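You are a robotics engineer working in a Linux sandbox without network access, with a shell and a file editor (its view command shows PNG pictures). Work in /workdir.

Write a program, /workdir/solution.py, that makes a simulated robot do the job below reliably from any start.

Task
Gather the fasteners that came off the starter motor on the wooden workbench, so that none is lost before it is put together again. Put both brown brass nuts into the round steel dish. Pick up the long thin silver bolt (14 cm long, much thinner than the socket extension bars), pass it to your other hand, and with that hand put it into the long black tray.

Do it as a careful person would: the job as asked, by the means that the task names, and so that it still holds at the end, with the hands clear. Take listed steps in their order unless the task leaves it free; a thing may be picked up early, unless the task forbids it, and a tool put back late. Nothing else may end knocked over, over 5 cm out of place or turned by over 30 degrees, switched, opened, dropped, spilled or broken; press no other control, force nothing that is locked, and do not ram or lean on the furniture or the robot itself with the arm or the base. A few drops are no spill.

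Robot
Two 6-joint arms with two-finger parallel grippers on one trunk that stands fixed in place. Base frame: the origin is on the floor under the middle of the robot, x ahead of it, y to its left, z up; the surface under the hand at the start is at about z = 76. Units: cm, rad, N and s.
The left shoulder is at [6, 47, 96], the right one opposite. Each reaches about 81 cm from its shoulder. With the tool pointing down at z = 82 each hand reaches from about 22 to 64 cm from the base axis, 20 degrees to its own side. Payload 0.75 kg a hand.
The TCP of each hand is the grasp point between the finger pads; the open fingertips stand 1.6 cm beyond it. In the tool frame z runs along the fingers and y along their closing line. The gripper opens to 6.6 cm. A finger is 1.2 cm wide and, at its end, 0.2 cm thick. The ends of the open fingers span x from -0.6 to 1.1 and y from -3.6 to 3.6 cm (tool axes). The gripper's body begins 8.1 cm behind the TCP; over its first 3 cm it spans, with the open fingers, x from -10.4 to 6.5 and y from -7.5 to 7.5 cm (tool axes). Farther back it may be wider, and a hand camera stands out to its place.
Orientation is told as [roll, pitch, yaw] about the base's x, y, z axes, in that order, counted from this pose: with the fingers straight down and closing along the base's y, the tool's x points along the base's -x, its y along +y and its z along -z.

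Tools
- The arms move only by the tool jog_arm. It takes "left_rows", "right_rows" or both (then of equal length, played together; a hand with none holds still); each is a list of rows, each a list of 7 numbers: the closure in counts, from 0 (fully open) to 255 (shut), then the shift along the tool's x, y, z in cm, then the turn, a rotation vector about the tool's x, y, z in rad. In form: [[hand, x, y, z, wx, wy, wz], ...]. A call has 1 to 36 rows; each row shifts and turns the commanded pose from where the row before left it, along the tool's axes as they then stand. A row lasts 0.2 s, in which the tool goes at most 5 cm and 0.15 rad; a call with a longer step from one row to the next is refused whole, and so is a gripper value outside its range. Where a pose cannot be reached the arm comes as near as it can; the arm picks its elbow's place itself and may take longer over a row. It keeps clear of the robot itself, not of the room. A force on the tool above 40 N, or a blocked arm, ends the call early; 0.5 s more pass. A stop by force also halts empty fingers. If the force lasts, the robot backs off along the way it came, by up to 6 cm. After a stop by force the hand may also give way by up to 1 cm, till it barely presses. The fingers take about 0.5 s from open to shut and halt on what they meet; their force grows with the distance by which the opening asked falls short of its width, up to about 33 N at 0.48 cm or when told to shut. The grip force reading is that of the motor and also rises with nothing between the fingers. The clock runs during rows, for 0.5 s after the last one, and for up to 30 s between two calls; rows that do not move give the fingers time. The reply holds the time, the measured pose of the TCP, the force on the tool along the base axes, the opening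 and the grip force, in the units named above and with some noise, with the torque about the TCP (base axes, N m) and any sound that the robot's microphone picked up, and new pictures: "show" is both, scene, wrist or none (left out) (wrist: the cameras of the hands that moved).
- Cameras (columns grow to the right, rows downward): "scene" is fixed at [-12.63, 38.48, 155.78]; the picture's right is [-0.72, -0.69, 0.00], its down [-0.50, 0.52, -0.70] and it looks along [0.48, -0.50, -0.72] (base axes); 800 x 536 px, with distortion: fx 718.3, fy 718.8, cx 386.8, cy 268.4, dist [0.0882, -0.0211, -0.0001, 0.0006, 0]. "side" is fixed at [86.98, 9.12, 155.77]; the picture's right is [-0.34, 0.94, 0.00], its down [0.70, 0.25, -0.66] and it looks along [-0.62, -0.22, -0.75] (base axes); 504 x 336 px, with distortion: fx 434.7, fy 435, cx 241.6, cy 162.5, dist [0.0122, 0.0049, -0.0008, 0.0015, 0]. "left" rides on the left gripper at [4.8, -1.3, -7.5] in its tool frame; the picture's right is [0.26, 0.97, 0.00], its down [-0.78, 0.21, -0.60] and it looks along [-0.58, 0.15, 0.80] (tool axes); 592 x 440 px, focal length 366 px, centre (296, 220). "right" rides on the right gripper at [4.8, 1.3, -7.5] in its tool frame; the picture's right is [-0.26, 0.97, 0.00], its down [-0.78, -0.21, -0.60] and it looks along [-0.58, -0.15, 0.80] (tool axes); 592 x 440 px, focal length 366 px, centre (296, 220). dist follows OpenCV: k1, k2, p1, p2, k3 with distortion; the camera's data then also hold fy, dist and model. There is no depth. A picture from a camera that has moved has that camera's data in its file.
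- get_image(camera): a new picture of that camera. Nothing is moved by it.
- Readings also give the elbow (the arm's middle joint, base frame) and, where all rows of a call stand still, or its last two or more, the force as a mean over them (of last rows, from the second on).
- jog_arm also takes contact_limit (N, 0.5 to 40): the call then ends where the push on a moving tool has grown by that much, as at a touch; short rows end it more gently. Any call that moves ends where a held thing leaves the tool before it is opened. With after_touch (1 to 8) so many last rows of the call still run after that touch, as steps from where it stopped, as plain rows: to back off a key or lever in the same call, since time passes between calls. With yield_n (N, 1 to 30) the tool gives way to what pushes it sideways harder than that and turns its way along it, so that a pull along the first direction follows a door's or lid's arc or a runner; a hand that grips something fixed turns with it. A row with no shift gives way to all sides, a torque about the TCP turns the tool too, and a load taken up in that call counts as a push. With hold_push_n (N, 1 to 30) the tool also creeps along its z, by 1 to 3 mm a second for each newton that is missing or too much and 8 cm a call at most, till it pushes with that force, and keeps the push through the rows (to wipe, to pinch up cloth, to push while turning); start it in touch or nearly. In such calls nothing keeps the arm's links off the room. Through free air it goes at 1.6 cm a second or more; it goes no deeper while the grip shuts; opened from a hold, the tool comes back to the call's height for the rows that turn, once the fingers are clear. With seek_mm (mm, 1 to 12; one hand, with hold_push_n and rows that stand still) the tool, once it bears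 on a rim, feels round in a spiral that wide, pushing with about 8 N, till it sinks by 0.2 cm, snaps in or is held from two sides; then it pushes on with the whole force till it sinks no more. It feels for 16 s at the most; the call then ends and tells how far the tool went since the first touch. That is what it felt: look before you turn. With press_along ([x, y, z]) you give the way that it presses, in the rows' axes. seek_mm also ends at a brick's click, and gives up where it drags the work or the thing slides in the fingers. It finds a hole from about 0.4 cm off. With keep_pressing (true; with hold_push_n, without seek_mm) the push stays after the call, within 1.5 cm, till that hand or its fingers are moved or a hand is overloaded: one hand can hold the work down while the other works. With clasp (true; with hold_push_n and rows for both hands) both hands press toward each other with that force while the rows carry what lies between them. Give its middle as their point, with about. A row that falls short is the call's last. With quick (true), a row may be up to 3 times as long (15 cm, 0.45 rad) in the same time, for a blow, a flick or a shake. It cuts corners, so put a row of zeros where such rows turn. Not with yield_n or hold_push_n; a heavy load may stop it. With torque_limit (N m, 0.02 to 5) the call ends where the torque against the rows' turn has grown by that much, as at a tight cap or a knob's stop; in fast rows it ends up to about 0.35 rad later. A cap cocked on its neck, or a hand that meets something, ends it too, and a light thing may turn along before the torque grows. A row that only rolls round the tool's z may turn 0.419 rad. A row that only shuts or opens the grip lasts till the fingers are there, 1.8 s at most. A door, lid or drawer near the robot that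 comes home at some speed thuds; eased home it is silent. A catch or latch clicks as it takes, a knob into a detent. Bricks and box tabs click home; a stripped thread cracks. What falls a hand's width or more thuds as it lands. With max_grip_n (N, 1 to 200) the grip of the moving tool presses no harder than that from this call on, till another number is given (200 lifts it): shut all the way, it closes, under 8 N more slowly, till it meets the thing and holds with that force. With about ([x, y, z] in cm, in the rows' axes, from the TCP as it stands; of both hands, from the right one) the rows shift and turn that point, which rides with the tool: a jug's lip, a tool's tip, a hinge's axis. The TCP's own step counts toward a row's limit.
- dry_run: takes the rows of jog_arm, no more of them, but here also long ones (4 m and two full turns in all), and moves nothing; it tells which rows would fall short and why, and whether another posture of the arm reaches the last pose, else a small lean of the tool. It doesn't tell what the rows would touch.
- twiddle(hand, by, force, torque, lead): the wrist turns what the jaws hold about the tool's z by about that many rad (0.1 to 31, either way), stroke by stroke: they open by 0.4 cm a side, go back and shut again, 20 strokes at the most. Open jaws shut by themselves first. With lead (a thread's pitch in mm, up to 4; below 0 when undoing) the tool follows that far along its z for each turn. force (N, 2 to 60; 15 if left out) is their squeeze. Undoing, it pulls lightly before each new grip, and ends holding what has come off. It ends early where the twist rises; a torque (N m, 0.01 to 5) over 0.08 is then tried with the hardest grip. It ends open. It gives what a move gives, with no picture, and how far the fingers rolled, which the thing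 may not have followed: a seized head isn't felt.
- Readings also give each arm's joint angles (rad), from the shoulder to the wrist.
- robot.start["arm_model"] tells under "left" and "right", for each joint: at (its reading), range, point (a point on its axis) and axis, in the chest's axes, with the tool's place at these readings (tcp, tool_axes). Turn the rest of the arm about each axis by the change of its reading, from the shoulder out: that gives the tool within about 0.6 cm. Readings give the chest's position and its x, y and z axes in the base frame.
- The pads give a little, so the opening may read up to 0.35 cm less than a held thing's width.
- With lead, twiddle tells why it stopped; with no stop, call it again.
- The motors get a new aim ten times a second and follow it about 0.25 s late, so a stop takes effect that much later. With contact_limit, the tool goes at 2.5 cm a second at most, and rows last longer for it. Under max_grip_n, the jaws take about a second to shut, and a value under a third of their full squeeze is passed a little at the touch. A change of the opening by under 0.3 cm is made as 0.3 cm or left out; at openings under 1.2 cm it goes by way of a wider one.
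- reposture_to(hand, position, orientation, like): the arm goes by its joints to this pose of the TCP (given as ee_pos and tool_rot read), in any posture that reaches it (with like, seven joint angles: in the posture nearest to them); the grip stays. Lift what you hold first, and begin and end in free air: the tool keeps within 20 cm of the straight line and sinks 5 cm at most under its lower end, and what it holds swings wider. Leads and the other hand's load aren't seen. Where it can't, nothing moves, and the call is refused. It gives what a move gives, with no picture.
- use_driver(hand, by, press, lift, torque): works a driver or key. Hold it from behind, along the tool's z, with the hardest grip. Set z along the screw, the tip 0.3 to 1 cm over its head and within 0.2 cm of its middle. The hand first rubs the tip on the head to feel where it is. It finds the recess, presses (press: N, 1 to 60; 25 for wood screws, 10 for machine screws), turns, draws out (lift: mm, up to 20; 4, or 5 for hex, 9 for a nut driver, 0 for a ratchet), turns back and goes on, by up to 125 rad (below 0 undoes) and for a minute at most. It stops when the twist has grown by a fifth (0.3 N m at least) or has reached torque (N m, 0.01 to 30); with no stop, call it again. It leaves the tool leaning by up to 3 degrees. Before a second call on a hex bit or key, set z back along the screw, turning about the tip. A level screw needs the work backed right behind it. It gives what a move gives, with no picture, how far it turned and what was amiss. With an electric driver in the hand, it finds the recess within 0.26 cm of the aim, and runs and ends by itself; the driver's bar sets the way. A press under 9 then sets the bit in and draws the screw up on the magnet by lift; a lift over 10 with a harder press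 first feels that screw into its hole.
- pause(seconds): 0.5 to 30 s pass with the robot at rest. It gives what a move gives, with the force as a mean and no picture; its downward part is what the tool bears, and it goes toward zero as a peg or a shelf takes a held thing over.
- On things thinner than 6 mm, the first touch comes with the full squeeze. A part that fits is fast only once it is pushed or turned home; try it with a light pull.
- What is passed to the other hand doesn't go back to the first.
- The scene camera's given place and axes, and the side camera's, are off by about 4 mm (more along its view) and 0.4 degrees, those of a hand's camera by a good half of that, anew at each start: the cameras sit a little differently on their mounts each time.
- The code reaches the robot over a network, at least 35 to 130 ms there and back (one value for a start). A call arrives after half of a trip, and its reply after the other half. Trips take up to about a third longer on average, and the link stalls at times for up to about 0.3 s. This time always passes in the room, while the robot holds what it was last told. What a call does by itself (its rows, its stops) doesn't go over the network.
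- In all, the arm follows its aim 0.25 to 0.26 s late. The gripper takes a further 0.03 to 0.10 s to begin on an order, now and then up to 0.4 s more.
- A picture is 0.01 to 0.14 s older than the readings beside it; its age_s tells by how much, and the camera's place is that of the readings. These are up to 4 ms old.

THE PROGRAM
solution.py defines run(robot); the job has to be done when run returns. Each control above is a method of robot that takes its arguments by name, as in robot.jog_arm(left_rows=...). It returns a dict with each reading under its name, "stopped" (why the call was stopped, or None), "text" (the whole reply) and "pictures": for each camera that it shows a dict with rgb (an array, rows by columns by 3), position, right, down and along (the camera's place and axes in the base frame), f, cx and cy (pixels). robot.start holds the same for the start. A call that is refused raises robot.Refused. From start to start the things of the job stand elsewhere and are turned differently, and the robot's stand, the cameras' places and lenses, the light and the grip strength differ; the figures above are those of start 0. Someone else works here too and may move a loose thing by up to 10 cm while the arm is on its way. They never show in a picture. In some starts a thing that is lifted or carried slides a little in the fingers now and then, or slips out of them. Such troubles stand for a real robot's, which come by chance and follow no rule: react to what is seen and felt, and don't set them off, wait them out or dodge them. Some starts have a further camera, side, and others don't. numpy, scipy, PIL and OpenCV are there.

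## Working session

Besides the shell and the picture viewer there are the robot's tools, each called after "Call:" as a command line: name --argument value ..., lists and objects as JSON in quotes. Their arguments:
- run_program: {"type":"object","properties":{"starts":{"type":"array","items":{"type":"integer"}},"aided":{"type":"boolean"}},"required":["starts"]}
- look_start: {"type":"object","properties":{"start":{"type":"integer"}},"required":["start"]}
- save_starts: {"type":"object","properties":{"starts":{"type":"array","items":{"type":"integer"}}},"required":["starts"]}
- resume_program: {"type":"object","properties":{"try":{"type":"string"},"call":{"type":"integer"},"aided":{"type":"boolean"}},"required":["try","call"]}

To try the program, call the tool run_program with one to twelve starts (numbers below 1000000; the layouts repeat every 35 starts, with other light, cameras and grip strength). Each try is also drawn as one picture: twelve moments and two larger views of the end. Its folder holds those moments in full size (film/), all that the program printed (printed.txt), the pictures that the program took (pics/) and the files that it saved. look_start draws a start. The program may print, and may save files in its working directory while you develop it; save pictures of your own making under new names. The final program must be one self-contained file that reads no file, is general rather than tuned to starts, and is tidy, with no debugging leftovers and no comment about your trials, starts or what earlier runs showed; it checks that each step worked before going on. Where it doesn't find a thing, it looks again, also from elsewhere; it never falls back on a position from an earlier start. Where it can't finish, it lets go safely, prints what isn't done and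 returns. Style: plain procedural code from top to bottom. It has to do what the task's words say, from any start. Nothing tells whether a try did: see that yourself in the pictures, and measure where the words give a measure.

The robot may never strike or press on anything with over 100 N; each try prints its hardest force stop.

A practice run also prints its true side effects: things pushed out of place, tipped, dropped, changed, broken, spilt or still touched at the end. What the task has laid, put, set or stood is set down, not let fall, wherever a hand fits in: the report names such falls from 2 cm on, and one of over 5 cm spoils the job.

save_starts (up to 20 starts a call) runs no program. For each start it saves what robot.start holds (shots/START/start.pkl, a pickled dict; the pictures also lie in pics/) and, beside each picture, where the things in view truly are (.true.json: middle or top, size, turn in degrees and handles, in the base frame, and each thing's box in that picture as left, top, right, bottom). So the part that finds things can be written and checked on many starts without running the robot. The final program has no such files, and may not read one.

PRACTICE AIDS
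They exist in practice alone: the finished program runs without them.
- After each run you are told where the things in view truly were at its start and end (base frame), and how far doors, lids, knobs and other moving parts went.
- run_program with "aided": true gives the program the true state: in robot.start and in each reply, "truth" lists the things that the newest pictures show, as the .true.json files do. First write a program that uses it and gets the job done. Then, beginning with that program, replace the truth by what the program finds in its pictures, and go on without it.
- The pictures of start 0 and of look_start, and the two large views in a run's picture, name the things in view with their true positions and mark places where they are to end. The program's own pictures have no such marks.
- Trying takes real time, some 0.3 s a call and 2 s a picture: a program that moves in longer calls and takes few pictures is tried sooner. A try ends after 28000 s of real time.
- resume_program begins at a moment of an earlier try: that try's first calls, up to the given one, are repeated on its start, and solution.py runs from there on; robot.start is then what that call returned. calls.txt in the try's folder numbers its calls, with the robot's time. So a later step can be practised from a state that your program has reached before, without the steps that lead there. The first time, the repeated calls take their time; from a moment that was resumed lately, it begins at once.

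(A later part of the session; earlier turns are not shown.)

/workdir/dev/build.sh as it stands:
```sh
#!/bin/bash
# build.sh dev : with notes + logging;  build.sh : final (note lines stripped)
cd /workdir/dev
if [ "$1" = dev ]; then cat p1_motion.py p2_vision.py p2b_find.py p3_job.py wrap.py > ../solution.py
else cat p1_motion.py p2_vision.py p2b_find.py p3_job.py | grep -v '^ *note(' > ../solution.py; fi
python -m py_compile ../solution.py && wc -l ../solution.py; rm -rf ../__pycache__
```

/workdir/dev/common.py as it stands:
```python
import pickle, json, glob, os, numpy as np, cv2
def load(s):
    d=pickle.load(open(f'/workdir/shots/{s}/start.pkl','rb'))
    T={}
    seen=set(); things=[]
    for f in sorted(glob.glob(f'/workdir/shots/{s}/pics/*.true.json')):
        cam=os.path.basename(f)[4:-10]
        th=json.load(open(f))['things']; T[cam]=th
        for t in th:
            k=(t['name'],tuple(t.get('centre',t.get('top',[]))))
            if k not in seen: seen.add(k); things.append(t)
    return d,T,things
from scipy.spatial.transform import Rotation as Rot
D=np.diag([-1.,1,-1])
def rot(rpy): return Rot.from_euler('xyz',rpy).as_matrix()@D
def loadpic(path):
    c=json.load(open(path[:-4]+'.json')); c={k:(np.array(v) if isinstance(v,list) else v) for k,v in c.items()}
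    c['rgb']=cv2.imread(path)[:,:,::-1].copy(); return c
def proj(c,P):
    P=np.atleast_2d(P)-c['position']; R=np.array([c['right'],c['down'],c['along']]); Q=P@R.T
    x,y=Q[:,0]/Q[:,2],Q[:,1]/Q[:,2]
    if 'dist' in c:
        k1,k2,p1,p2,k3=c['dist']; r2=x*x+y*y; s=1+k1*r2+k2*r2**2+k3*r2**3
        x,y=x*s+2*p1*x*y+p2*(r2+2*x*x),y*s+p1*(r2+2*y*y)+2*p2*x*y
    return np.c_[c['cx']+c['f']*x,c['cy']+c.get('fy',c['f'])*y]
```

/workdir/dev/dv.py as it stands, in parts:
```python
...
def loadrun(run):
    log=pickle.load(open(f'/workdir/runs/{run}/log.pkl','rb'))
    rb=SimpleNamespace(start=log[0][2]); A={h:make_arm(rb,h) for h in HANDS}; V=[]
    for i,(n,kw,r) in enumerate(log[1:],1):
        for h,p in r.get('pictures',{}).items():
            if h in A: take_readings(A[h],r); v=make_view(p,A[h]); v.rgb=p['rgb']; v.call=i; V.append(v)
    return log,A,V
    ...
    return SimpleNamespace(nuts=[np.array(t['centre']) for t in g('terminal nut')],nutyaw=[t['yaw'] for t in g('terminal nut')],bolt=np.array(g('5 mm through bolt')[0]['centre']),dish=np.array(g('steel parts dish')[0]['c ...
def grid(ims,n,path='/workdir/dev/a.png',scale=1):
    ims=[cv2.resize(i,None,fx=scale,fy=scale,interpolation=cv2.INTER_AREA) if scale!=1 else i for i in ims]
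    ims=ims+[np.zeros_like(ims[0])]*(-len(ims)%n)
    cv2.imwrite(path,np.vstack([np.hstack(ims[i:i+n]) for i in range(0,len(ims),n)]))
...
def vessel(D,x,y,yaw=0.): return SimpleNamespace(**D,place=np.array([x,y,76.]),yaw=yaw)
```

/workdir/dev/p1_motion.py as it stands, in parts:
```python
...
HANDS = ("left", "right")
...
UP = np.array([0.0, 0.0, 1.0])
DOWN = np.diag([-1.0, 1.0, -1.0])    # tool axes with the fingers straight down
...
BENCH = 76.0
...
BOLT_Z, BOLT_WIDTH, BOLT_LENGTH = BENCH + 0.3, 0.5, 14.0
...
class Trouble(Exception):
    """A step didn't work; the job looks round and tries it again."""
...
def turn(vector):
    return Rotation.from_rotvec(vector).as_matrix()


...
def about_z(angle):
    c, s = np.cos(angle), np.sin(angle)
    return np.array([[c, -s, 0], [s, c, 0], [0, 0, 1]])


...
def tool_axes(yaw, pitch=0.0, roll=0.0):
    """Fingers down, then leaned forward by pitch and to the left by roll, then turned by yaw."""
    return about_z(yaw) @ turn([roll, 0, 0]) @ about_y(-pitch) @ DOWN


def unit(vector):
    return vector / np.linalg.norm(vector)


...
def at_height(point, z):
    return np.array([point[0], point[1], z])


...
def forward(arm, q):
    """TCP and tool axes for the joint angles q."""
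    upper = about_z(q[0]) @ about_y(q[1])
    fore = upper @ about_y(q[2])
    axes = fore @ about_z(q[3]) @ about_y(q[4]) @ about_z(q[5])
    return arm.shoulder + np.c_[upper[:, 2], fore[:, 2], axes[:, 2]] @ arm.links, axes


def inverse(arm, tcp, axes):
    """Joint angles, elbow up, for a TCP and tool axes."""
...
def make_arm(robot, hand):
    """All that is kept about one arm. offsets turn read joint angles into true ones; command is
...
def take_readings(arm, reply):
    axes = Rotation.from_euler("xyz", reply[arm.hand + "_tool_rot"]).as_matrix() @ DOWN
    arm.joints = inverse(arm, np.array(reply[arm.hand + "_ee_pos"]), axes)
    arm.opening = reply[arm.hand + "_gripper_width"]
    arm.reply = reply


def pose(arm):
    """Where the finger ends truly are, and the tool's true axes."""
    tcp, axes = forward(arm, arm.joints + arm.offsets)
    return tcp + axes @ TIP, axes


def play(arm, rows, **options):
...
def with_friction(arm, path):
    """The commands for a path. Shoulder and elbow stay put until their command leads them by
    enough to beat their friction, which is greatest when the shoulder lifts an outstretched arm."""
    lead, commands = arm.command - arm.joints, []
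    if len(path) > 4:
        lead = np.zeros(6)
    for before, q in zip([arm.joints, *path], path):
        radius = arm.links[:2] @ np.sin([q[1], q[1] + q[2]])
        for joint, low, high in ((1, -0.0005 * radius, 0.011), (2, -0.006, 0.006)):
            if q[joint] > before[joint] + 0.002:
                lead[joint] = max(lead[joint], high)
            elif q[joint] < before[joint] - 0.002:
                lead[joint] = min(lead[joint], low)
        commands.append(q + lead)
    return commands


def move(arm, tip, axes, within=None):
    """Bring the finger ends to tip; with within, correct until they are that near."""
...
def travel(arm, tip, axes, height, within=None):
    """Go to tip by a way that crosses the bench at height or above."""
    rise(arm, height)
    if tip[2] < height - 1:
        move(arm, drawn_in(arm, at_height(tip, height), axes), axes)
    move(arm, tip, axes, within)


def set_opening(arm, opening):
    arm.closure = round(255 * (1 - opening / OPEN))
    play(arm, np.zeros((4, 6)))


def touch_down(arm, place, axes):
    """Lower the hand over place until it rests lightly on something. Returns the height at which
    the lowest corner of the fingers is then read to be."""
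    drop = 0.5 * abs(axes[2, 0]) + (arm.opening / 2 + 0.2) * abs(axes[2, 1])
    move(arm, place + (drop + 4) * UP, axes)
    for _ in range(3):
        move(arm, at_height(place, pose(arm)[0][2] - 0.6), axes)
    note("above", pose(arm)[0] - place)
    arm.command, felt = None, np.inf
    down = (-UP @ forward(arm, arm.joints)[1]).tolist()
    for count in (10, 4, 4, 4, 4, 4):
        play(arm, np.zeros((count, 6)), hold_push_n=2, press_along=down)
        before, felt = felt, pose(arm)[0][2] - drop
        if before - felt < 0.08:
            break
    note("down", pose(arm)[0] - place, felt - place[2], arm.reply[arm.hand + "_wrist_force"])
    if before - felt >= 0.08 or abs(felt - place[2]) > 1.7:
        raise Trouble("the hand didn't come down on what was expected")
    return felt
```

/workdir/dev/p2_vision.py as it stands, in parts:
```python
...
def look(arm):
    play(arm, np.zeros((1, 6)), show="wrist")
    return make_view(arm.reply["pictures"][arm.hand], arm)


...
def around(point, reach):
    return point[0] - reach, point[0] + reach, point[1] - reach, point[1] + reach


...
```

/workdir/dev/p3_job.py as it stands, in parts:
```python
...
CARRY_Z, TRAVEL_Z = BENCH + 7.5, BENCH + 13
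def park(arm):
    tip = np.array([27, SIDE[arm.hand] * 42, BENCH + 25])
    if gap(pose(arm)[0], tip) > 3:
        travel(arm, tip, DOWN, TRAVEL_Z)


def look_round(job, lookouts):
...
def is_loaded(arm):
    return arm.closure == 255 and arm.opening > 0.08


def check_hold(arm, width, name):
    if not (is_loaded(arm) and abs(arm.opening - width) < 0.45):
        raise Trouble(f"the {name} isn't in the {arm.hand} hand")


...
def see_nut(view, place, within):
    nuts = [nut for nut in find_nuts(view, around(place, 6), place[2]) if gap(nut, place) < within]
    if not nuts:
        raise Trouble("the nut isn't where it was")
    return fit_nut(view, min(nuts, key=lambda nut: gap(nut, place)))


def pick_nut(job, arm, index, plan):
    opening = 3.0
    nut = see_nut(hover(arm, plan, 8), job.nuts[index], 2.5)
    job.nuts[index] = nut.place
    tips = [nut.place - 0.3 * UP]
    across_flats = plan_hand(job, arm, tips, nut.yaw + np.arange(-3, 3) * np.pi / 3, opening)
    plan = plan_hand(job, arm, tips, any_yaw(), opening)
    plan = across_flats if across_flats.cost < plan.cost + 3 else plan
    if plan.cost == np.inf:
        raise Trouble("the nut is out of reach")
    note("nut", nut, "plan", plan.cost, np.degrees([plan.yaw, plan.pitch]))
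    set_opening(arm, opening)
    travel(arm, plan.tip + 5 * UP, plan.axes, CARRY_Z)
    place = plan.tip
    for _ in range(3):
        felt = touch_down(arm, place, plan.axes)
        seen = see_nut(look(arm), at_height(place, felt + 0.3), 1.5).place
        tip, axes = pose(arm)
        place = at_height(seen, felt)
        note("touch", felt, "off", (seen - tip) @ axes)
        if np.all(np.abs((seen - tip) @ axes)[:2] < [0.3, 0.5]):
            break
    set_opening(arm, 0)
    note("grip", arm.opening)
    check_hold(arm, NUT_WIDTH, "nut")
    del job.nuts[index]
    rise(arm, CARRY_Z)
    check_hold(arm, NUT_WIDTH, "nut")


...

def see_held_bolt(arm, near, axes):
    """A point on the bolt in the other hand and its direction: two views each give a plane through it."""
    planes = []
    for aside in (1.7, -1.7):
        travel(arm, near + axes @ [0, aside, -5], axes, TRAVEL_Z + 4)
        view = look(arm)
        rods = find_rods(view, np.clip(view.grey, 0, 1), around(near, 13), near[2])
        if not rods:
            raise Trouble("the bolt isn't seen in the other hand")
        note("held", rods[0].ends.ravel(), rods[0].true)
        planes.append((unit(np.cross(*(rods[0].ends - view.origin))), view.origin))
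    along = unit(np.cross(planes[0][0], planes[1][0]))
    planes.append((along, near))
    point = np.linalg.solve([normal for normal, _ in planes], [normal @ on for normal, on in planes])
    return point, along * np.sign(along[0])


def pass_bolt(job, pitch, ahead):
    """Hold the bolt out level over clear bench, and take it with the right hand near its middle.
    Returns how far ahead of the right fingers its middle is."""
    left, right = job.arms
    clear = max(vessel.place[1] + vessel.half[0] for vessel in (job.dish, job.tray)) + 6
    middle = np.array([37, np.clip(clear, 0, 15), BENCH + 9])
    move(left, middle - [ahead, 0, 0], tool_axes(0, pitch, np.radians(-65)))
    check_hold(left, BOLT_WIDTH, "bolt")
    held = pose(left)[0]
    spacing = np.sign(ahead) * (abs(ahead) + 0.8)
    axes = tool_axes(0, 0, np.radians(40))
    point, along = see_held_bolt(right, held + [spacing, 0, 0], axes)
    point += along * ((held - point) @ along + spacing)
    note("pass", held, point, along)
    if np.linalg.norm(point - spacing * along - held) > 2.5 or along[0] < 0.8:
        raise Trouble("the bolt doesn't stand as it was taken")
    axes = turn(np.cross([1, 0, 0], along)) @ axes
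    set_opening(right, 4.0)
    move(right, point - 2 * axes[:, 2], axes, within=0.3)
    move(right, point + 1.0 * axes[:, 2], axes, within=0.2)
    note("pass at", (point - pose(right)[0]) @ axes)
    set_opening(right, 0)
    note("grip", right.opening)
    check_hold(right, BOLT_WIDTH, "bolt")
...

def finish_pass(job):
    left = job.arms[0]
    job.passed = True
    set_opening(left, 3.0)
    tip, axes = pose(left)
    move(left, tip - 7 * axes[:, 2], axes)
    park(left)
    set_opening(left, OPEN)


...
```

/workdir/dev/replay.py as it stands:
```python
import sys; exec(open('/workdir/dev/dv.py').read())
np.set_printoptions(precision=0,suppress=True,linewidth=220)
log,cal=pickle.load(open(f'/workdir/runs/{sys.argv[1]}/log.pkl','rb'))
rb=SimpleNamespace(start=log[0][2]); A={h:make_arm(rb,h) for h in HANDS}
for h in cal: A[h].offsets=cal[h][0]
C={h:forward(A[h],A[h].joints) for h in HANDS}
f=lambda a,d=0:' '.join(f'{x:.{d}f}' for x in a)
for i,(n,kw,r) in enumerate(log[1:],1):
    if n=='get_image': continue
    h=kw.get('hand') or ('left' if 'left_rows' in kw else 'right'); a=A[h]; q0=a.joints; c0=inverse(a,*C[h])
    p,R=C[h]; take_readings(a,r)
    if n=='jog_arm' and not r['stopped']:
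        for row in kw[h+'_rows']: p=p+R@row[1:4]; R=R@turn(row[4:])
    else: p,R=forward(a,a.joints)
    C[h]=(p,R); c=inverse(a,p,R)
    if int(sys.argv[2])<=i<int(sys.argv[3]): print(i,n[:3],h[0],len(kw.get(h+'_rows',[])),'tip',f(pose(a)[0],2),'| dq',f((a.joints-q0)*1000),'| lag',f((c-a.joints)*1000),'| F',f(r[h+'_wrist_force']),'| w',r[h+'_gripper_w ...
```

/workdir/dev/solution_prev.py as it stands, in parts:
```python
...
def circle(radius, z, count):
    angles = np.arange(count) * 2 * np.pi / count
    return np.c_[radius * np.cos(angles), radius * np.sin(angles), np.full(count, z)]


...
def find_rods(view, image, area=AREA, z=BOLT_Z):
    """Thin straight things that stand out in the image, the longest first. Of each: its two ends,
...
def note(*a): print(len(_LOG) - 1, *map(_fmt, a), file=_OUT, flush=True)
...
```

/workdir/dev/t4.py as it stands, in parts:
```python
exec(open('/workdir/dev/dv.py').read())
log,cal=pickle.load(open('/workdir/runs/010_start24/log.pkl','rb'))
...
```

```bash
cd /workdir; for s in 7 15 52 96; do echo == $s; grep -v -E " (cal|nut|above|set|held) " runs/012_start$s/out.txt | cut -c1-170 | sed 's/ 76.00//g; s/ 76.30//g'; done
```

```text
== 7
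22 survey dish [35.53 -5.70] tray [39.90 -37.77] 0.52 nuts [[47.66 -2.20] [27.74 6.66]] in [] bolt [[33.35 3.78] [47.35 3.74]] False
22 put_nut left [27.74 6.66] 0.00 0.99
35 down [-0.27 0.29 0.15] 0.15 [-0.50 -1.20 9.20]
36 touch 76.15 off [-0.29 0.03 -0.31]
37 grip 1.19
41 confirm dish {place=[35.37 -5.40] yaw=0.00 seen=0.22 contrast=0.89} [35.53 -5.70]
41 place 0.78 [33.87 -2.80 77.40] [-45.00 10.00]
50 down [-0.01 -0.03 0.21] 0.13 [3.10 -7.00 7.30]
55 put_nut right [47.66 -2.20] 2.49 0.00
70 down [-0.02 0.12 0.14] -0.03 [-10.10 -10.10 6.70]
71 touch 75.97 off [-0.03 -0.04 -0.12]
72 grip 1.23
76 confirm dish {place=[35.60 -5.83] yaw=0.00 seen=0.25 contrast=0.92} [35.37 -5.40]
76 place 0.00 [32.60 -5.83 77.40] [30.00 0.00]
84 down [-0.03 -0.11 0.27] 0.27 [0.80 1.40 7.20]
94 bolt [47.35 4.07 33.35 4.12] [True False] 6.50 plan 1.22 [36.35 4.11] [-0.21 0.00] -0.14
104 down [-0.10 0.46 0.28] 0.11 [7.50 -6.90 7.90]
105 grip 0.00 [-0.28 0.56 0.13]
105 TROUBLE the bolt isn't in the left hand
134 survey dish [35.50 -5.63] tray [39.90 -37.77] 0.52 nuts [] in [[34.11 -3.27 77.70] [32.67 -6.06 77.70]] bolt [[38.70 3.74] [52.70 3.77]] False
138 bolt [38.90 4.10 52.90 4.07] [False True] 14.10 plan 0.85 [41.90 4.10] [-0.12 10.00] 0.00
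147 down [-0.22 0.21 0.20] 0.12 [-4.90 6.50 8.10]
148 grip 0.32 [-0.20 0.17 0.20]
158 pass [32.60 7.99 84.35] [37.60 8.09 84.41] [1.00 -0.01 -0.03]
165 pass at [-0.09 -0.01 -1.05]
166 grip 0.32
174 confirm tray {place=[40.47 -37.13] yaw=0.51 seen=0.23 contrast=0.92} [39.90 -37.77]
182 down [-0.18 -0.03 0.09] 0.09 [-8.00 -2.30 7.70]
== 15
22 survey dish [43.80 -16.60] tray [35.83 -49.90] 2.49 nuts [[43.10 -0.19] [30.99 -10.17]] in [] bolt [[32.45 -6.00] [46.45 -6.18]] Fa
22 put_nut right [30.99 -10.17] 0.00 0.00
34 down [-0.24 -0.27 -0.01] -0.01 [1.10 1.70 7.30]
35 touch 75.99 off [-0.37 0.04 -0.29]
42 down [-0.26 -0.54 0.01] 0.01 [-4.30 -7.90 7.00]
43 touch 76.01 off [-0.57 0.26 -0.31]
50 down [-0.14 -0.15 -0.00] -0.00 [-7.20 -12.20 10.50]
51 touch 76.01 off [-0.15 0.02 -0.31]
52 grip 1.22
56 confirm dish {place=[43.80 -16.83] yaw=0.00 seen=0.24 contrast=0.82} [43.80 -16.60]
56 place 0.00 [46.40 -18.33 77.40] [15.00 0.00]
64 down [-0.32 -0.11 0.04] 0.04 [3.80 2.40 8.00]
69 put_nut right [43.10 -0.19] 1.83 0.00
83 down [-0.24 0.08 0.11] -0.06 [7.10 10.50 7.10]
84 touch 75.94 off [-0.22 -0.21 -0.05]
85 grip 1.22
89 confirm dish {place=[43.97 -16.93] yaw=0.00 seen=0.23 contrast=0.86} [43.80 -16.83]
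89 place 0.00 [42.47 -19.53 77.40] [15.00 0.00]
97 down [-0.16 -0.15 0.13] 0.13 [3.90 3.40 6.10]
107 TROUBLE the bolt isn't where it was
135 survey dish [43.83 -16.60] tray [36.17 -49.50] 2.43 nuts [] in [[46.29 -18.57 77.70] [42.56 -19.78 77.70]] bolt [[36.26 -1.70] [50.22 -2.78]] 
139 bolt [36.30 -1.96 50.26 -3.00] [True True] 13.97 plan 2.42 [39.29 -2.18] [-4.27 15.00] -0.14
148 down [-0.27 0.45 0.34] 0.05 [-6.70 9.30 6.50]
149 grip 0.31 [-0.19 0.47 0.27]
159 pass [32.67 0.29 84.19] [37.69 1.27 84.09] [1.00 0.01 0.00]
167 pass at [-0.05 -0.04 -0.97]
168 grip 0.31
176 confirm tray {place=[35.50 -49.50] yaw=2.41 seen=0.25 contrast=0.93} [36.17 -49.50]
184 down [-0.18 0.01 0.06] 0.06 [2.70 1.00 8.80]
== 52
22 survey dish [43.33 -11.73] tray [40.03 -39.23] -0.07 nuts [[35.06 14.70] [45.88 12.54]] in [] bolt [[33.15 -0.67] [47.15 -0.50]] Fa
22 put_nut right [35.06 14.70] 8.26 0.01
35 down [0.08 0.20 0.67] 0.34 [-2.90 -4.30 7.00]
36 touch 76.34 off [0.63 0.03 -0.51]
40 TROUBLE stopped in row 1 (right hand): the force on the tool passed its limit at 40 N (the readings are from after the stop); the commanded pose is now the measured on
67 survey dish [43.20 -11.77] tray [40.03 -39.17] -0.07 nuts [[35.08 14.78] [45.92 12.52]] in [] bolt [[33.15 -0.71] [47.15 -0.60]] Fa
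67 put_nut right [35.08 14.78] 8.34 0.01
80 down [0.14 -0.07 0.68] 0.36 [-1.10 -4.30 7.10]
81 touch 76.36 off [0.46 0.24 -0.37]
88 down [-0.01 0.41 0.30] -0.03 [-3.30 -5.60 6.20]
89 touch 76.34 off [0.34 -0.22 -0.27]
93 TROUBLE stopped in row 1 (right hand): the force on the tool passed its limit at 40 N (the readings are from after the stop); the commanded pose is now the measured on
120 survey dish [43.20 -11.77] tray [40.03 -39.17] -0.07 nuts [[35.07 14.76] [45.90 12.54]] in [] bolt [[33.20 -0.67] [47.20 -0.51]] F
120 put_nut right [35.07 14.76] 8.32 0.01
133 down [0.10 0.26 0.67] 0.35 [-3.10 -6.80 6.40]
134 touch 76.35 off [0.72 0.04 -0.59]
138 TROUBLE stopped in row 1 (right hand): the force on the tool passed its limit at 40 N (the readings are from after the stop); the commanded pose is now the measured o
165 survey dish [43.20 -11.77] tray [40.03 -39.23] -0.07 nuts [[35.05 14.75] [45.91 12.52]] in [] bolt [[33.20 -0.65] [47.20 -0.48]] F
165 put_nut right [35.05 14.75] 8.31 0.01
178 down [-0.03 0.36 0.66] 0.34 [-6.00 -12.70 8.70]
179 touch 76.34 off [0.76 -0.13 -0.63]
186 down [0.07 0.28 0.32] 0.00 [-1.90 -4.20 6.60]
187 touch 76.34 off [0.21 -0.06 -0.15]
188 grip 1.36
192 confirm dish {place=[43.47 -12.10] yaw=0.00 seen=0.28 contrast=0.72} [43.20 -11.77]
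192 place 0.01 [46.06 -13.60 77.40] [15.00 0.00]
200 down [-0.02 -0.18 0.31] 0.31 [4.50 2.60 5.70]
205 put_nut left [45.91 12.52] 0.02 10.99
217 TROUBLE stopped in row 1 (left hand): the force on the tool passed its limit at 40 N (the readings are from after the stop); the commanded pose is now the measured on
246 survey dish [43.27 -11.77] tray [40.10 -39.23] -0.07 nuts [[45.90 12.58]] in [[45.78 -14.18 77.70]] bolt [[33.20 -0.66] [47.20 -0.50]] F
246 put_nut left [45.90 12.58] 0.02 9.76
259 down [-0.23 0.30 0.49] 0.49 [8.00 -6.20 8.30]
260 touch 76.49 off [-0.14 -0.34 -0.30]
261 grip 1.22
265 confirm dish {place=[43.57 -11.87] yaw=0.00 seen=0.36 contrast=0.82} [43.27 -11.77]
265 place 10.35 [42.77 -10.48 77.40] [-60.00 30.00]
274 down [0.02 -0.22 0.87] 0.62 [11.80 -19.50 7.50]
283 bolt [33.60 -0.68 47.60 -0.58] [False True] 14.50 plan 1.41 [36.60 -0.66] [0.44 5.00] -0.14
290 TROUBLE stopped in row 1 (left hand): the force on the tool passed its limit at 40 N (the readings are from after the stop); the commanded pose is now the measured on
319 survey dish [43.13 -11.73] tray [40.03 -39.23] -0.07 nuts [] in [[42.68 -10.93 77.70] [45.69 -14.14 77.70]] bolt [[33.10 -0.50] [47.10 -0.56]]
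323 bolt [33.60 -0.42 47.60 -0.46] [False True] 14.40 plan 1.37 [36.60 -0.43] [-0.16 5.00] -0.14
333 down [-0.09 0.21 0.75] 0.54 [0.10 0.50 6.60]
334 grip 0.32 [-0.10 0.26 0.70]
344 pass [32.78 1.85 84.05] [37.68 2.17 83.99] [1.00 0.02 -0.02]
354 pass at [-0.17 0.04 -0.91]
355 grip 0.32
363 confirm tray {place=[40.77 -39.23] yaw=-0.07 seen=0.16 contrast=0.65} [40.03 -39.23]
371 down [-0.44 -0.16 0.19] 0.19 [4.00 -0.70 6.40]
== 96
22 survey dish [34.60 -19.83] tray [36.13 -45.50] 2.07 nuts [[37.68 13.03] [45.68 -1.34]] in [] bolt [[33.45 -5.26] [47.45 -5.13]] Fal
22 put_nut right [45.68 -1.34] 2.02 0.01
35 down [-0.09 -0.19 0.71] 0.53 [-1.30 -1.40 7.00]
36 touch 76.53 off [0.20 0.22 -0.21]
37 grip 1.24
41 confirm dish {place=[34.60 -20.00] yaw=0.00 seen=0.26 contrast=0.96} [34.60 -19.83]
41 place 0.01 [37.20 -21.50 77.40] [15.00 0.00]
49 down [-0.24 -0.09 0.62] 0.62 [-1.50 -0.90 7.50]
54 put_nut right [37.68 13.03] 7.97 0.01
68 down [-0.00 0.38 0.94] 0.62 [-2.40 -1.10 8.30]
69 touch 76.62 off [1.26 -0.19 -1.06]
76 down [-0.12 0.25 0.29] -0.03 [-0.50 3.20 7.70]
77 touch 76.59 off [0.14 -0.27 -0.09]
78 grip 1.20
82 confirm dish {place=[34.60 -20.00] yaw=0.00 seen=0.25 contrast=0.96} [34.60 -20.00]
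82 place 0.01 [33.10 -22.60 77.40] [15.00 0.00]
90 down [-0.28 -0.01 0.68] 0.68 [0.20 1.60 7.60]
100 bolt [33.35 -5.39 47.35 -5.15] [False True] 13.91 plan 3.92 [36.35 -5.34] [0.96 20.00] -0.14
110 down [-0.23 0.22 0.13] -0.20 [2.70 -7.40 7.80]
111 grip 0.32 [-0.24 0.29 0.04]
142 survey dish [34.73 -19.87] tray [36.53 -46.47] 2.09 nuts [] in [[33.15 -22.69 77.70] [36.95 -21.70 77.70]] bolt [[32.20 -3.19] [46.18 -3.99]] 
146 bolt [32.11 -3.25 46.09 -3.98] [False True] 13.94 plan 1.90 [35.11 -3.41] [-3.00 10.00] -0.14
156 down [-0.13 0.34 0.06] -0.19 [3.20 -4.20 7.80]
157 grip 0.00 [-0.30 0.43 -0.06]
157 TROUBLE the bolt isn't in the left hand
186 survey dish [34.73 -19.83] tray [36.53 -46.47] 2.08 nuts [] in [[33.11 -22.72 77.70] [36.92 -21.73 77.70]] bolt [[34.81 1.38] [48.79 0.62]] Fa
190 bolt [34.82 1.36 48.80 0.63] [False True] 13.94 plan 0.82 [37.82 1.20] [-2.99 10.00] 0.00
199 down [-0.13 -0.12 -0.06] -0.15 [-10.90 18.20 6.10]
200 grip 0.32 [-0.08 -0.09 -0.06]
210 pass [32.72 0.27 84.09] [37.60 1.08 84.59] [1.00 -0.00 -0.00]
218 pass at [-0.15 -0.06 -1.05]
219 grip 0.12
227 confirm tray {place=[35.83 -46.47] yaw=2.08 seen=0.25 contrast=0.92} [36.53 -46.47]
235 down [-0.54 -0.06 0.38] 0.38 [3.10 0.40 8.20]
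```

```bash
cd /workdir && sed -i "s/    if n=='jog_arm' and not r\['stopped'\]:/    if n=='jog_arm' and not r['stopped'] and 'hold_push_n' not in kw:/" dev/replay.py && python dev/replay.py 012_start52 36 41;  python dev/replay.py 012_start52 212 218; python dev/replay.py 012_start52 285 291; grep -h held runs/012_*/out.txt; python - <<'E'
import pickle,numpy as np
np.set_printoptions(precision=3,suppress=True,linewidth=200)
log,cal=pickle.load(open(f'/workdir/runs/012_start52/log.pkl','rb'))
for i in (39,40,93,138,216,217,290): print(i,np.array(list(log[i][1].values())[0]))
E
ls runs/012_start96/pics | tail -9; ls runs/012_start7/pics | tail -9
```

```text
36 jog r 1 tip 35.02 15.49 76.67 | dq 0 0 0 0 0 0 | lag 0 0 0 0 0 -0 | F -2 -4 5 | w 2.98 
37 rep r 0 tip 35.02 15.49 76.67 | dq 0 0 0 0 0 0 | lag 0 0 0 0 0 -0 | F -2 -2 8 | w 2.98 
38 jog r 3 tip 34.66 14.48 78.89 | dq -0 -69 41 15 63 -17 | lag 3 -61 22 -4 -11 4 | F 11 24 -8 | w 3.0 
39 jog r 2 tip 34.30 14.22 76.66 | dq 4 26 31 -28 -60 28 | lag 2 -6 7 3 -5 -2 | F 3 6 12 | w 2.98 
40 jog r 1 tip 34.44 14.80 76.67 | dq 0 13 -17 1 -18 -2 | lag 0 0 -0 0 0 -0 | F 0 3 -0 | w 2.98 STOP
212 jog l 1 tip 45.31 12.73 82.61 | dq 0 -2 -21 3 30 -2 | lag 7 -46 -2 10 7 -3 | F -12 10 -4 | w 3.0 
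213 jog l 3 tip 45.64 12.80 82.27 | dq 8 -8 27 -3 -40 -196 | lag 6 -73 13 13 -4 -13 | F 20 -18 -4 | w 3.0 
214 jog l 2 tip 45.48 12.96 78.86 | dq -1 50 26 3 -64 -8 | lag 7 -31 20 12 -9 -16 | F 4 -3 5 | w 3.0 
215 jog l 1 tip 45.58 12.89 78.53 | dq 1 0 11 -0 -23 -4 | lag 6 -61 23 12 -14 -14 | F 14 -11 -1 | w 3.0 
216 jog l 1 tip 45.34 13.03 76.50 | dq -0 23 31 -2 -56 3 | lag 6 -7 9 13 -8 -16 | F 9 -8 18 | w 2.92 
217 jog l 1 tip 45.53 12.88 76.53 | dq -0 5 -12 0 3 6 | lag 0 0 0 -0 -0 0 | F 7 -7 3 | w 2.96 STOP
285 jog l 1 tip 36.18 -0.77 82.42 | dq 0 55 -88 1 4 8 | lag 8 -6 -11 -2 -4 14 | F -13 19 -0 | w 2.02 
286 jog l 1 tip 36.62 -0.25 80.01 | dq 13 35 19 -3 -43 27 | lag 4 -7 8 -2 -8 1 | F 2 -5 5 | w 2.02 
287 jog l 1 tip 36.69 -0.48 79.83 | dq 0 -1 10 -4 -25 -3 | lag -1 -33 6 3 -5 -9 | F 8 -13 0 | w 2.02 
288 jog l 1 tip 36.44 -0.29 78.06 | dq -3 28 8 3 -21 -18 | lag -3 -8 2 4 -2 -1 | F 3 -4 5 | w 2.02 
289 jog l 1 tip 36.39 -0.22 76.74 | dq -1 17 16 3 -36 0 | lag -3 4 -5 2 -0 7 | F 4 -4 15 | w 2.08 
290 jog l 1 tip 36.39 -0.24 76.77 | dq 1 0 -1 -2 0 15 | lag -0 0 0 0 -0 -0 | F -2 4 3 | w 2.08 STOP
155 held [34.19 1.16 84.19 43.20 1.25 84.19] [False True]
159 held [35.19 1.12 84.19 43.10 1.21 84.19] [False True]
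340 held [33.59 2.10 84.05 42.29 2.16 84.05] [False True]
344 held [34.78 2.10 84.05 42.18 2.10 84.05] [False True]
154 held [33.49 8.21 84.35 43.09 8.01 84.35] [False True]
158 held [34.59 8.25 84.35 43.09 7.97 84.35] [False True]
113 TROUBLE stopped in row 5 (left hand): the held thing left the tool; the commanded pose is now the measured one
206 held [34.10 1.47 84.09 43.80 1.42 84.09] [False True]
210 held [35.40 1.70 84.09 43.90 1.65 84.09] [False True]
39 [[139.      2.076  -0.082   1.801   0.003   0.021  -0.003]
 [139.      2.037  -0.071   1.845   0.003   0.021  -0.003]]
40 [[139.      0.199   0.046   1.411  -0.004  -0.021   0.003]]
93 [[139.      0.721  -0.083   1.53    0.002  -0.02    0.005]]
138 [[139.      0.478   0.071   1.504  -0.003  -0.023   0.002]]
216 [[139.      0.607   0.679   4.475  -0.027   0.033  -0.002]]
217 [[139.     -0.664  -0.444   1.269   0.013  -0.018  -0.001]]
290 [[178.     -0.085  -0.16    1.008   0.009  -0.004   0.007]]
240_right.png
245_right.json
245_right.png
263_right.json
263_right.png
277_right.json
277_right.png
280_right.json
280_right.png
185_right.png
189_right.json
189_right.png
207_right.json
207_right.png
221_right.json
221_right.png
224_right.json
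224_right.png
```

```bash
cd /workdir && cat > dev/lags.py <<'E'
import sys; exec(open('/workdir/dev/dv.py').read())
import matplotlib; matplotlib.use('Agg'); import matplotlib.pyplot as plt
runs=sys.argv[1:]
fig,ax=plt.subplots(4,len(runs),figsize=(4*len(runs),10),squeeze=False)
for k,run in enumerate(runs):
    log,cal=pickle.load(open(f'/workdir/runs/{run}/log.pkl','rb'))
    rb=SimpleNamespace(start=log[0][2]); A={h:make_arm(rb,h) for h in HANDS}
    C={h:forward(A[h],A[h].joints) for h in HANDS}; ok={h:True for h in HANDS}
    for i,(n,kw,r) in enumerate(log[1:],1):
        h=kw.get('hand') or ('left' if 'left_rows' in kw else 'right'); a=A[h]; q0=a.joints
        p,R=C[h]; take_readings(a,r); cs=[inverse(a,p,R)]
        if n=='jog_arm' and not r['stopped'] and 'hold_push_n' not in kw:
            for row in kw[h+'_rows']: p=p+R@row[1:4]; R=R@turn(row[4:]); cs.append(inverse(a,p,R))
        else: p,R=forward(a,a.joints); C[h]=(p,R); continue
        C[h]=(p,R); lag=(cs[-1]-a.joints)*1000; last=cs[-1]-cs[max(-3,-len(cs))]; dq=a.joints-q0
        rad=a.links[:2]@np.sin([a.joints[1],a.joints[1]+a.joints[2]])
        for j in (1,2):
            if abs(dq[j])>0.015 and abs(last[j])>0.012 and last[j]*dq[j]>0:
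                ax[2*(j-1)+(h=='right'),k].plot(rad,lag[j],'rb'[int(last[j]>0)]+('o' if len(cs)>5 else 'x'))
    for j in range(4): ax[j,k].set_title(f'{run} {HANDS[j%2]} j{1+j//2}'); ax[j,k].grid(); ax[j,k].set_ylim((-85,35) if j<2 else (-40,40))
plt.tight_layout(); plt.savefig('/workdir/dev/a.png',dpi=70)
E
python dev/lags.py 012_start7 012_start15 012_start52 012_start96
```

```text
Traceback (most recent call last):
  File "/workdir/dev/lags.py", line 2, in <module>
    import matplotlib; matplotlib.use('Agg'); import matplotlib.pyplot as plt
    ^^^^^^^^^^^^^^^^^
ModuleNotFoundError: No module named 'matplotlib'
```

View /workdir/dev/a.png

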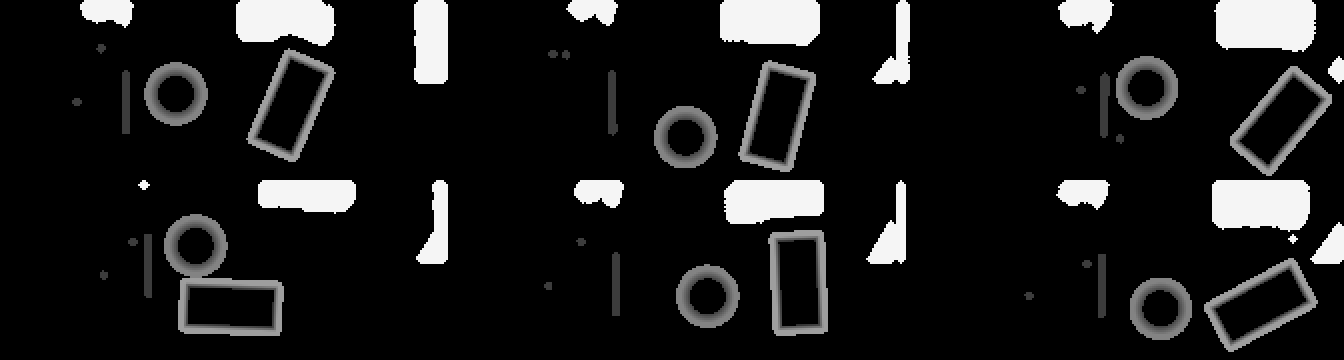

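```bash
cd /workdir && cat > dev/lags.py <<'E'
import sys; exec(open('/workdir/dev/dv.py').read())
runs=sys.argv[1:]; W,H=260,200
im=np.full((4*H,W*len(runs),3),255,np.uint8)
def px(k,row,x,y):
    lo,hi=(-85,35) if row<2 else (-40,40)
    return int(k*W+(x-15)/45*W), int(row*H+(hi-np.clip(y,lo,hi))/(hi-lo)*(H-6))
for k,run in enumerate(runs):
    for row in range(4):
        for y in range(-80,40,20): cv2.line(im,px(k,row,16,y),px(k,row,59,y),(0,0,0) if y==0 else (215,215,215))
        cv2.putText(im,f'{run[4:]} {HANDS[row%2]} j{1+row//2}',(k*W+5,row*H+14),0,0.45,(0,120,0),1)
    log,cal=pickle.load(open(f'/workdir/runs/{run}/log.pkl','rb'))
    rb=SimpleNamespace(start=log[0][2]); A={h:make_arm(rb,h) for h in HANDS}
    C={h:forward(A[h],A[h].joints) for h in HANDS}
    for i,(n,kw,r) in enumerate(log[1:],1):
        h=kw.get('hand') or ('left' if 'left_rows' in kw else 'right'); a=A[h]; q0=a.joints
        p,R=C[h]; take_readings(a,r); cs=[inverse(a,p,R)]
        if n=='jog_arm' and not r['stopped'] and 'hold_push_n' not in kw:
            for row in kw[h+'_rows']: p=p+R@row[1:4]; R=R@turn(row[4:]); cs.append(inverse(a,p,R))
        else: p,R=forward(a,a.joints); C[h]=(p,R); continue
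        C[h]=(p,R); lag=(cs[-1]-a.joints)*1000; last=cs[-1]-cs[max(-3,-len(cs))]; dq=a.joints-q0
        rad=a.links[:2]@np.sin([a.joints[1],a.joints[1]+a.joints[2]])
        for j in (1,2):
            if abs(dq[j])>0.015 and abs(last[j])>0.012 and last[j]*dq[j]>0:
                cv2.circle(im,px(k,2*(j-1)+(h=='right'),rad,lag[j]),3,(255,0,0) if last[j]>0 else (0,0,255),-1 if len(cs)>5 else 1)
cv2.imwrite('/workdir/dev/a.png',im)
E
python dev/lags.py 012_start7 012_start15 012_start52 012_start96
```

```text
(no output)
```

View /workdir/dev/a.png

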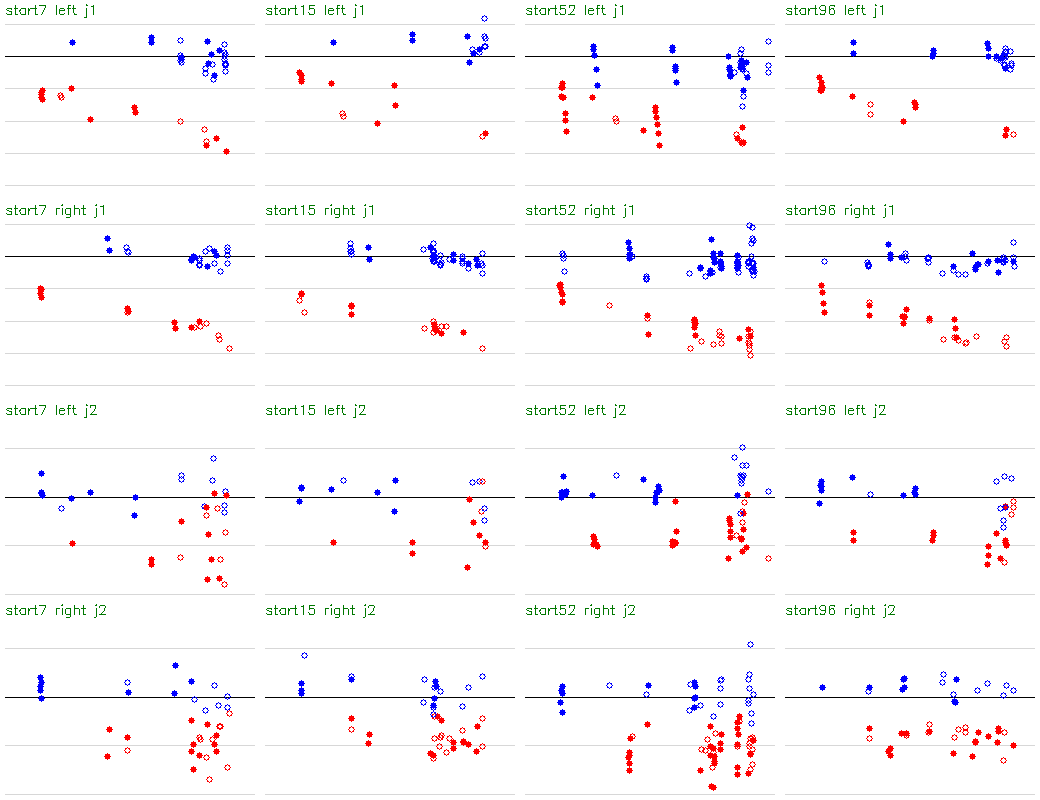

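```bash
cd /workdir && grep -h -E "above|down" runs/012_start15/out.txt | cut -c1-40 | paste - - ; python - <<'E'
exec(open('/workdir/dev/dv.py').read())
ims=[]
for r,ns in (('012_start96',(240,245,263)),('012_start7',(185,189,207))):
    for n in ns:
        im=cv2.imread(glob.glob(f'/workdir/runs/{r}/pics/{n}_*.png')[0]); cv2.putText(im,f'{r} {n}',(5,430),0,0.8,(0,0,255),2); ims.append(im)
grid(ims,3,scale=0.8)
E
```

```text
32 above [-0.24 -0.25 -0.01]	34 down [-0.24 -0.27 -0.01] -0.01 [1.10 
40 above [-0.24 -0.54 0.00]	42 down [-0.26 -0.54 0.01] 0.01 [-4.30 -
48 above [-0.16 -0.26 0.02]	50 down [-0.14 -0.15 -0.00] -0.00 [-7.20
62 above [-0.30 -0.10 0.02]	64 down [-0.32 -0.11 0.04] 0.04 [3.80 2.
81 above [-0.21 0.10 0.09]	83 down [-0.24 0.08 0.11] -0.06 [7.10 10
95 above [-0.16 -0.16 0.16]	97 down [-0.16 -0.15 0.13] 0.13 [3.90 3.
146 above [-0.31 0.56 0.35]	148 down [-0.27 0.45 0.34] 0.05 [-6.70 9
182 above [-0.11 0.04 0.98]	184 down [-0.18 0.01 0.06] 0.06 [2.70 1.
```

View /workdir/dev/a.png

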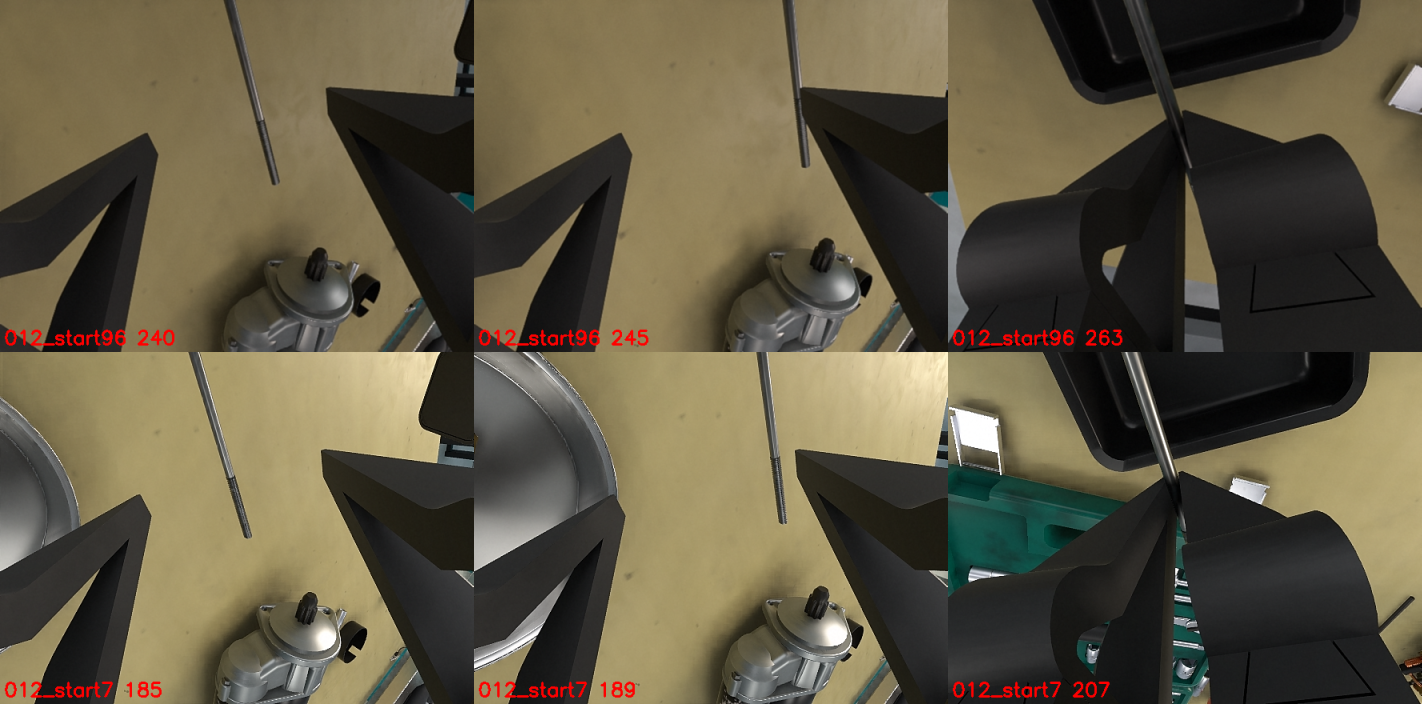

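```bash
cd /workdir && python - <<'E'
p='dev/p1_motion.py'; s=open(p).read()
def rep(a,b,cnt=1):
    global s
    assert s.count(a)>=1,a
    s=s.replace(a,b)
rep("((1, -0.0005 * radius, 0.011), (2, -0.006, 0.006))","((1, -0.0009 * radius, -0.004), (2, -0.016, 0.001))")
rep("        lead = np.zeros(6)\n","        lead = np.array([0, -0.012, -0.008, 0, 0, 0])\n")
a=s.index('def touch_down(')
s=s[:a]+'''def finger_foot(arm, axes):
    """From the middle of the finger ends to where they stand on a level surface."""
    drop = 0.5 * abs(axes[2, 0]) + (arm.opening / 2 + 0.2) * abs(axes[2, 1])
    return at_height(-0.6 * axes[2, 0] * axes[:, 0], -drop)


def touch_down(arm, place, axes):
    """Let the hand creep down, steering the fingers onto place, until it rests lightly on something.
    Returns where the fingers then stand."""
    foot = finger_foot(arm, axes)
    move(arm, place - foot + 4.5 * UP, axes)
    arm.command, was_still = None, False
    for _ in range(20):
        before, read_axes = pose(arm)[0] + foot, forward(arm, arm.joints)[1]
        steering = at_height(place - before, 0) * 0.8 * (before[2] > place[2] + 0.8)
        play(arm, [np.r_[steering @ read_axes / 3, 0, 0, 0]] * 3,
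             hold_push_n=2, press_along=(-UP @ read_axes).tolist())
        here = pose(arm)[0] + foot
        note("  creep", here - place, arm.reply[arm.hand + "_wrist_force"])
        still = before[2] - here[2] < 0.1 and abs(here[2] - place[2]) < 1.7
        if still and was_still:
            note("down", here - place)
            return here
        was_still = still
    raise Trouble("the hand didn't come down on what was expected")
'''
open(p,'w').write(s)

p='dev/p3_job.py'; s=open(p).read()
rep('''        travel(arm, tip, DOWN, TRAVEL_Z)
''','''        travel(arm, tip, DOWN, TRAVEL_Z)
        arm.command = None
''')
rep('''        felt = touch_down(arm, place, plan.axes)
        seen = see_nut(look(arm), at_height(place, felt + 0.3), 1.5).place
        tip, axes = pose(arm)
        place = at_height(seen, felt)
        note("touch", felt, "off", (seen - tip) @ axes)
        if np.all(np.abs((seen - tip) @ axes)[:2] < [0.3, 0.5]):
            break
''','''        foot = touch_down(arm, place, plan.axes)
        place = see_nut(look(arm), foot + 0.3 * UP, 1.8).place - 0.3 * UP
        note("touch", foot[2], "off", (place - foot) @ about_z(plan.yaw))
        if np.all(np.abs((place - foot) @ about_z(plan.yaw))[:2] < [0.35, 0.55]):
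            break
''')
rep("arm.opening > 0.08","arm.opening > 0.06")
a=s.index('def see_held_bolt('); b=s.index('def finish_pass(')
s=s[:a]+'''def see_held_bolt(arm, near, axes):
    """A point on the bolt in the other hand, its direction, and those of its ends that show.
    Two views each give a plane through it."""
    planes, ends = [], []
    for aside in (1.7, -1.7):
        travel(arm, near + axes @ [0, aside, -5], axes, TRAVEL_Z + 4)
        view = look(arm)
        rods = find_rods(view, np.clip(view.grey, 0, 1), around(near, 17), near[2])
        if not rods:
            raise Trouble("the bolt isn't seen in the other hand")
        note("held", [(rod.ends.ravel(), rod.true) for rod in rods])
        normal = unit(np.cross(*(rods[0].ends - view.origin)))
        planes.append((normal, view.origin))
        ends += [end for rod in rods for end, true in zip(rod.ends, rod.true)
                 if true and abs(normal @ (end - view.origin)) < 0.5]
    along = unit(np.cross(planes[0][0], planes[1][0]))
    planes.append((along, near))
    point = np.linalg.solve([normal for normal, _ in planes], [normal @ on for normal, on in planes])
    return point, along * np.sign(along[0]), ends


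def pass_bolt(job, pitch, ahead):
    """Hold the bolt out level over clear bench, and take it with the right hand near its middle.
    Returns how far ahead of the right fingers its middle is."""
    left, right = job.arms
    clear = max(vessel.place[1] + vessel.half[0] for vessel in (job.dish, job.tray)) + 6
    middle = np.array([37, np.clip(clear, 0, 15), BENCH + 9])
    move(left, middle - [ahead, 0, 0], tool_axes(0, pitch, np.radians(-65)))
    check_hold(left, BOLT_WIDTH, "bolt")
    held = pose(left)[0]
    spacing = np.sign(ahead) * 4.8
    axes = tool_axes(0, 0, np.radians(40))
    point, along, ends = see_held_bolt(right, held + [spacing, 0, 0], axes)
    point += along * ((held - point) @ along + spacing)
    if ends:
        reaches_out = (np.array(ends) - held) @ along
        ahead = np.median(reaches_out - np.sign(reaches_out) * BOLT_LENGTH / 2)
    note("pass", held, point, along, ahead)
    if np.linalg.norm(point - spacing * along - held) > 2.5 or along[0] < 0.8 or abs(ahead - spacing) > 3.5:
        raise Trouble("the bolt doesn't stand as it was taken")
    axes = turn(np.cross([1, 0, 0], along)) @ axes
    set_opening(right, 4.0)
    move(right, point - 2 * axes[:, 2], axes, within=0.3)
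    move(right, point + 0.8 * axes[:, 2], axes, within=0.2)
    note("pass at", (point - pose(right)[0]) @ axes)
    set_opening(right, 0)
    note("grip", right.opening)
    check_hold(right, BOLT_WIDTH, "bolt")
    finish_pass(job)
    return ahead - spacing


'''+s[b:]
open(p,'w').write(s)
E
dev/build.sh dev
```

```text
1152 ../solution.py
```

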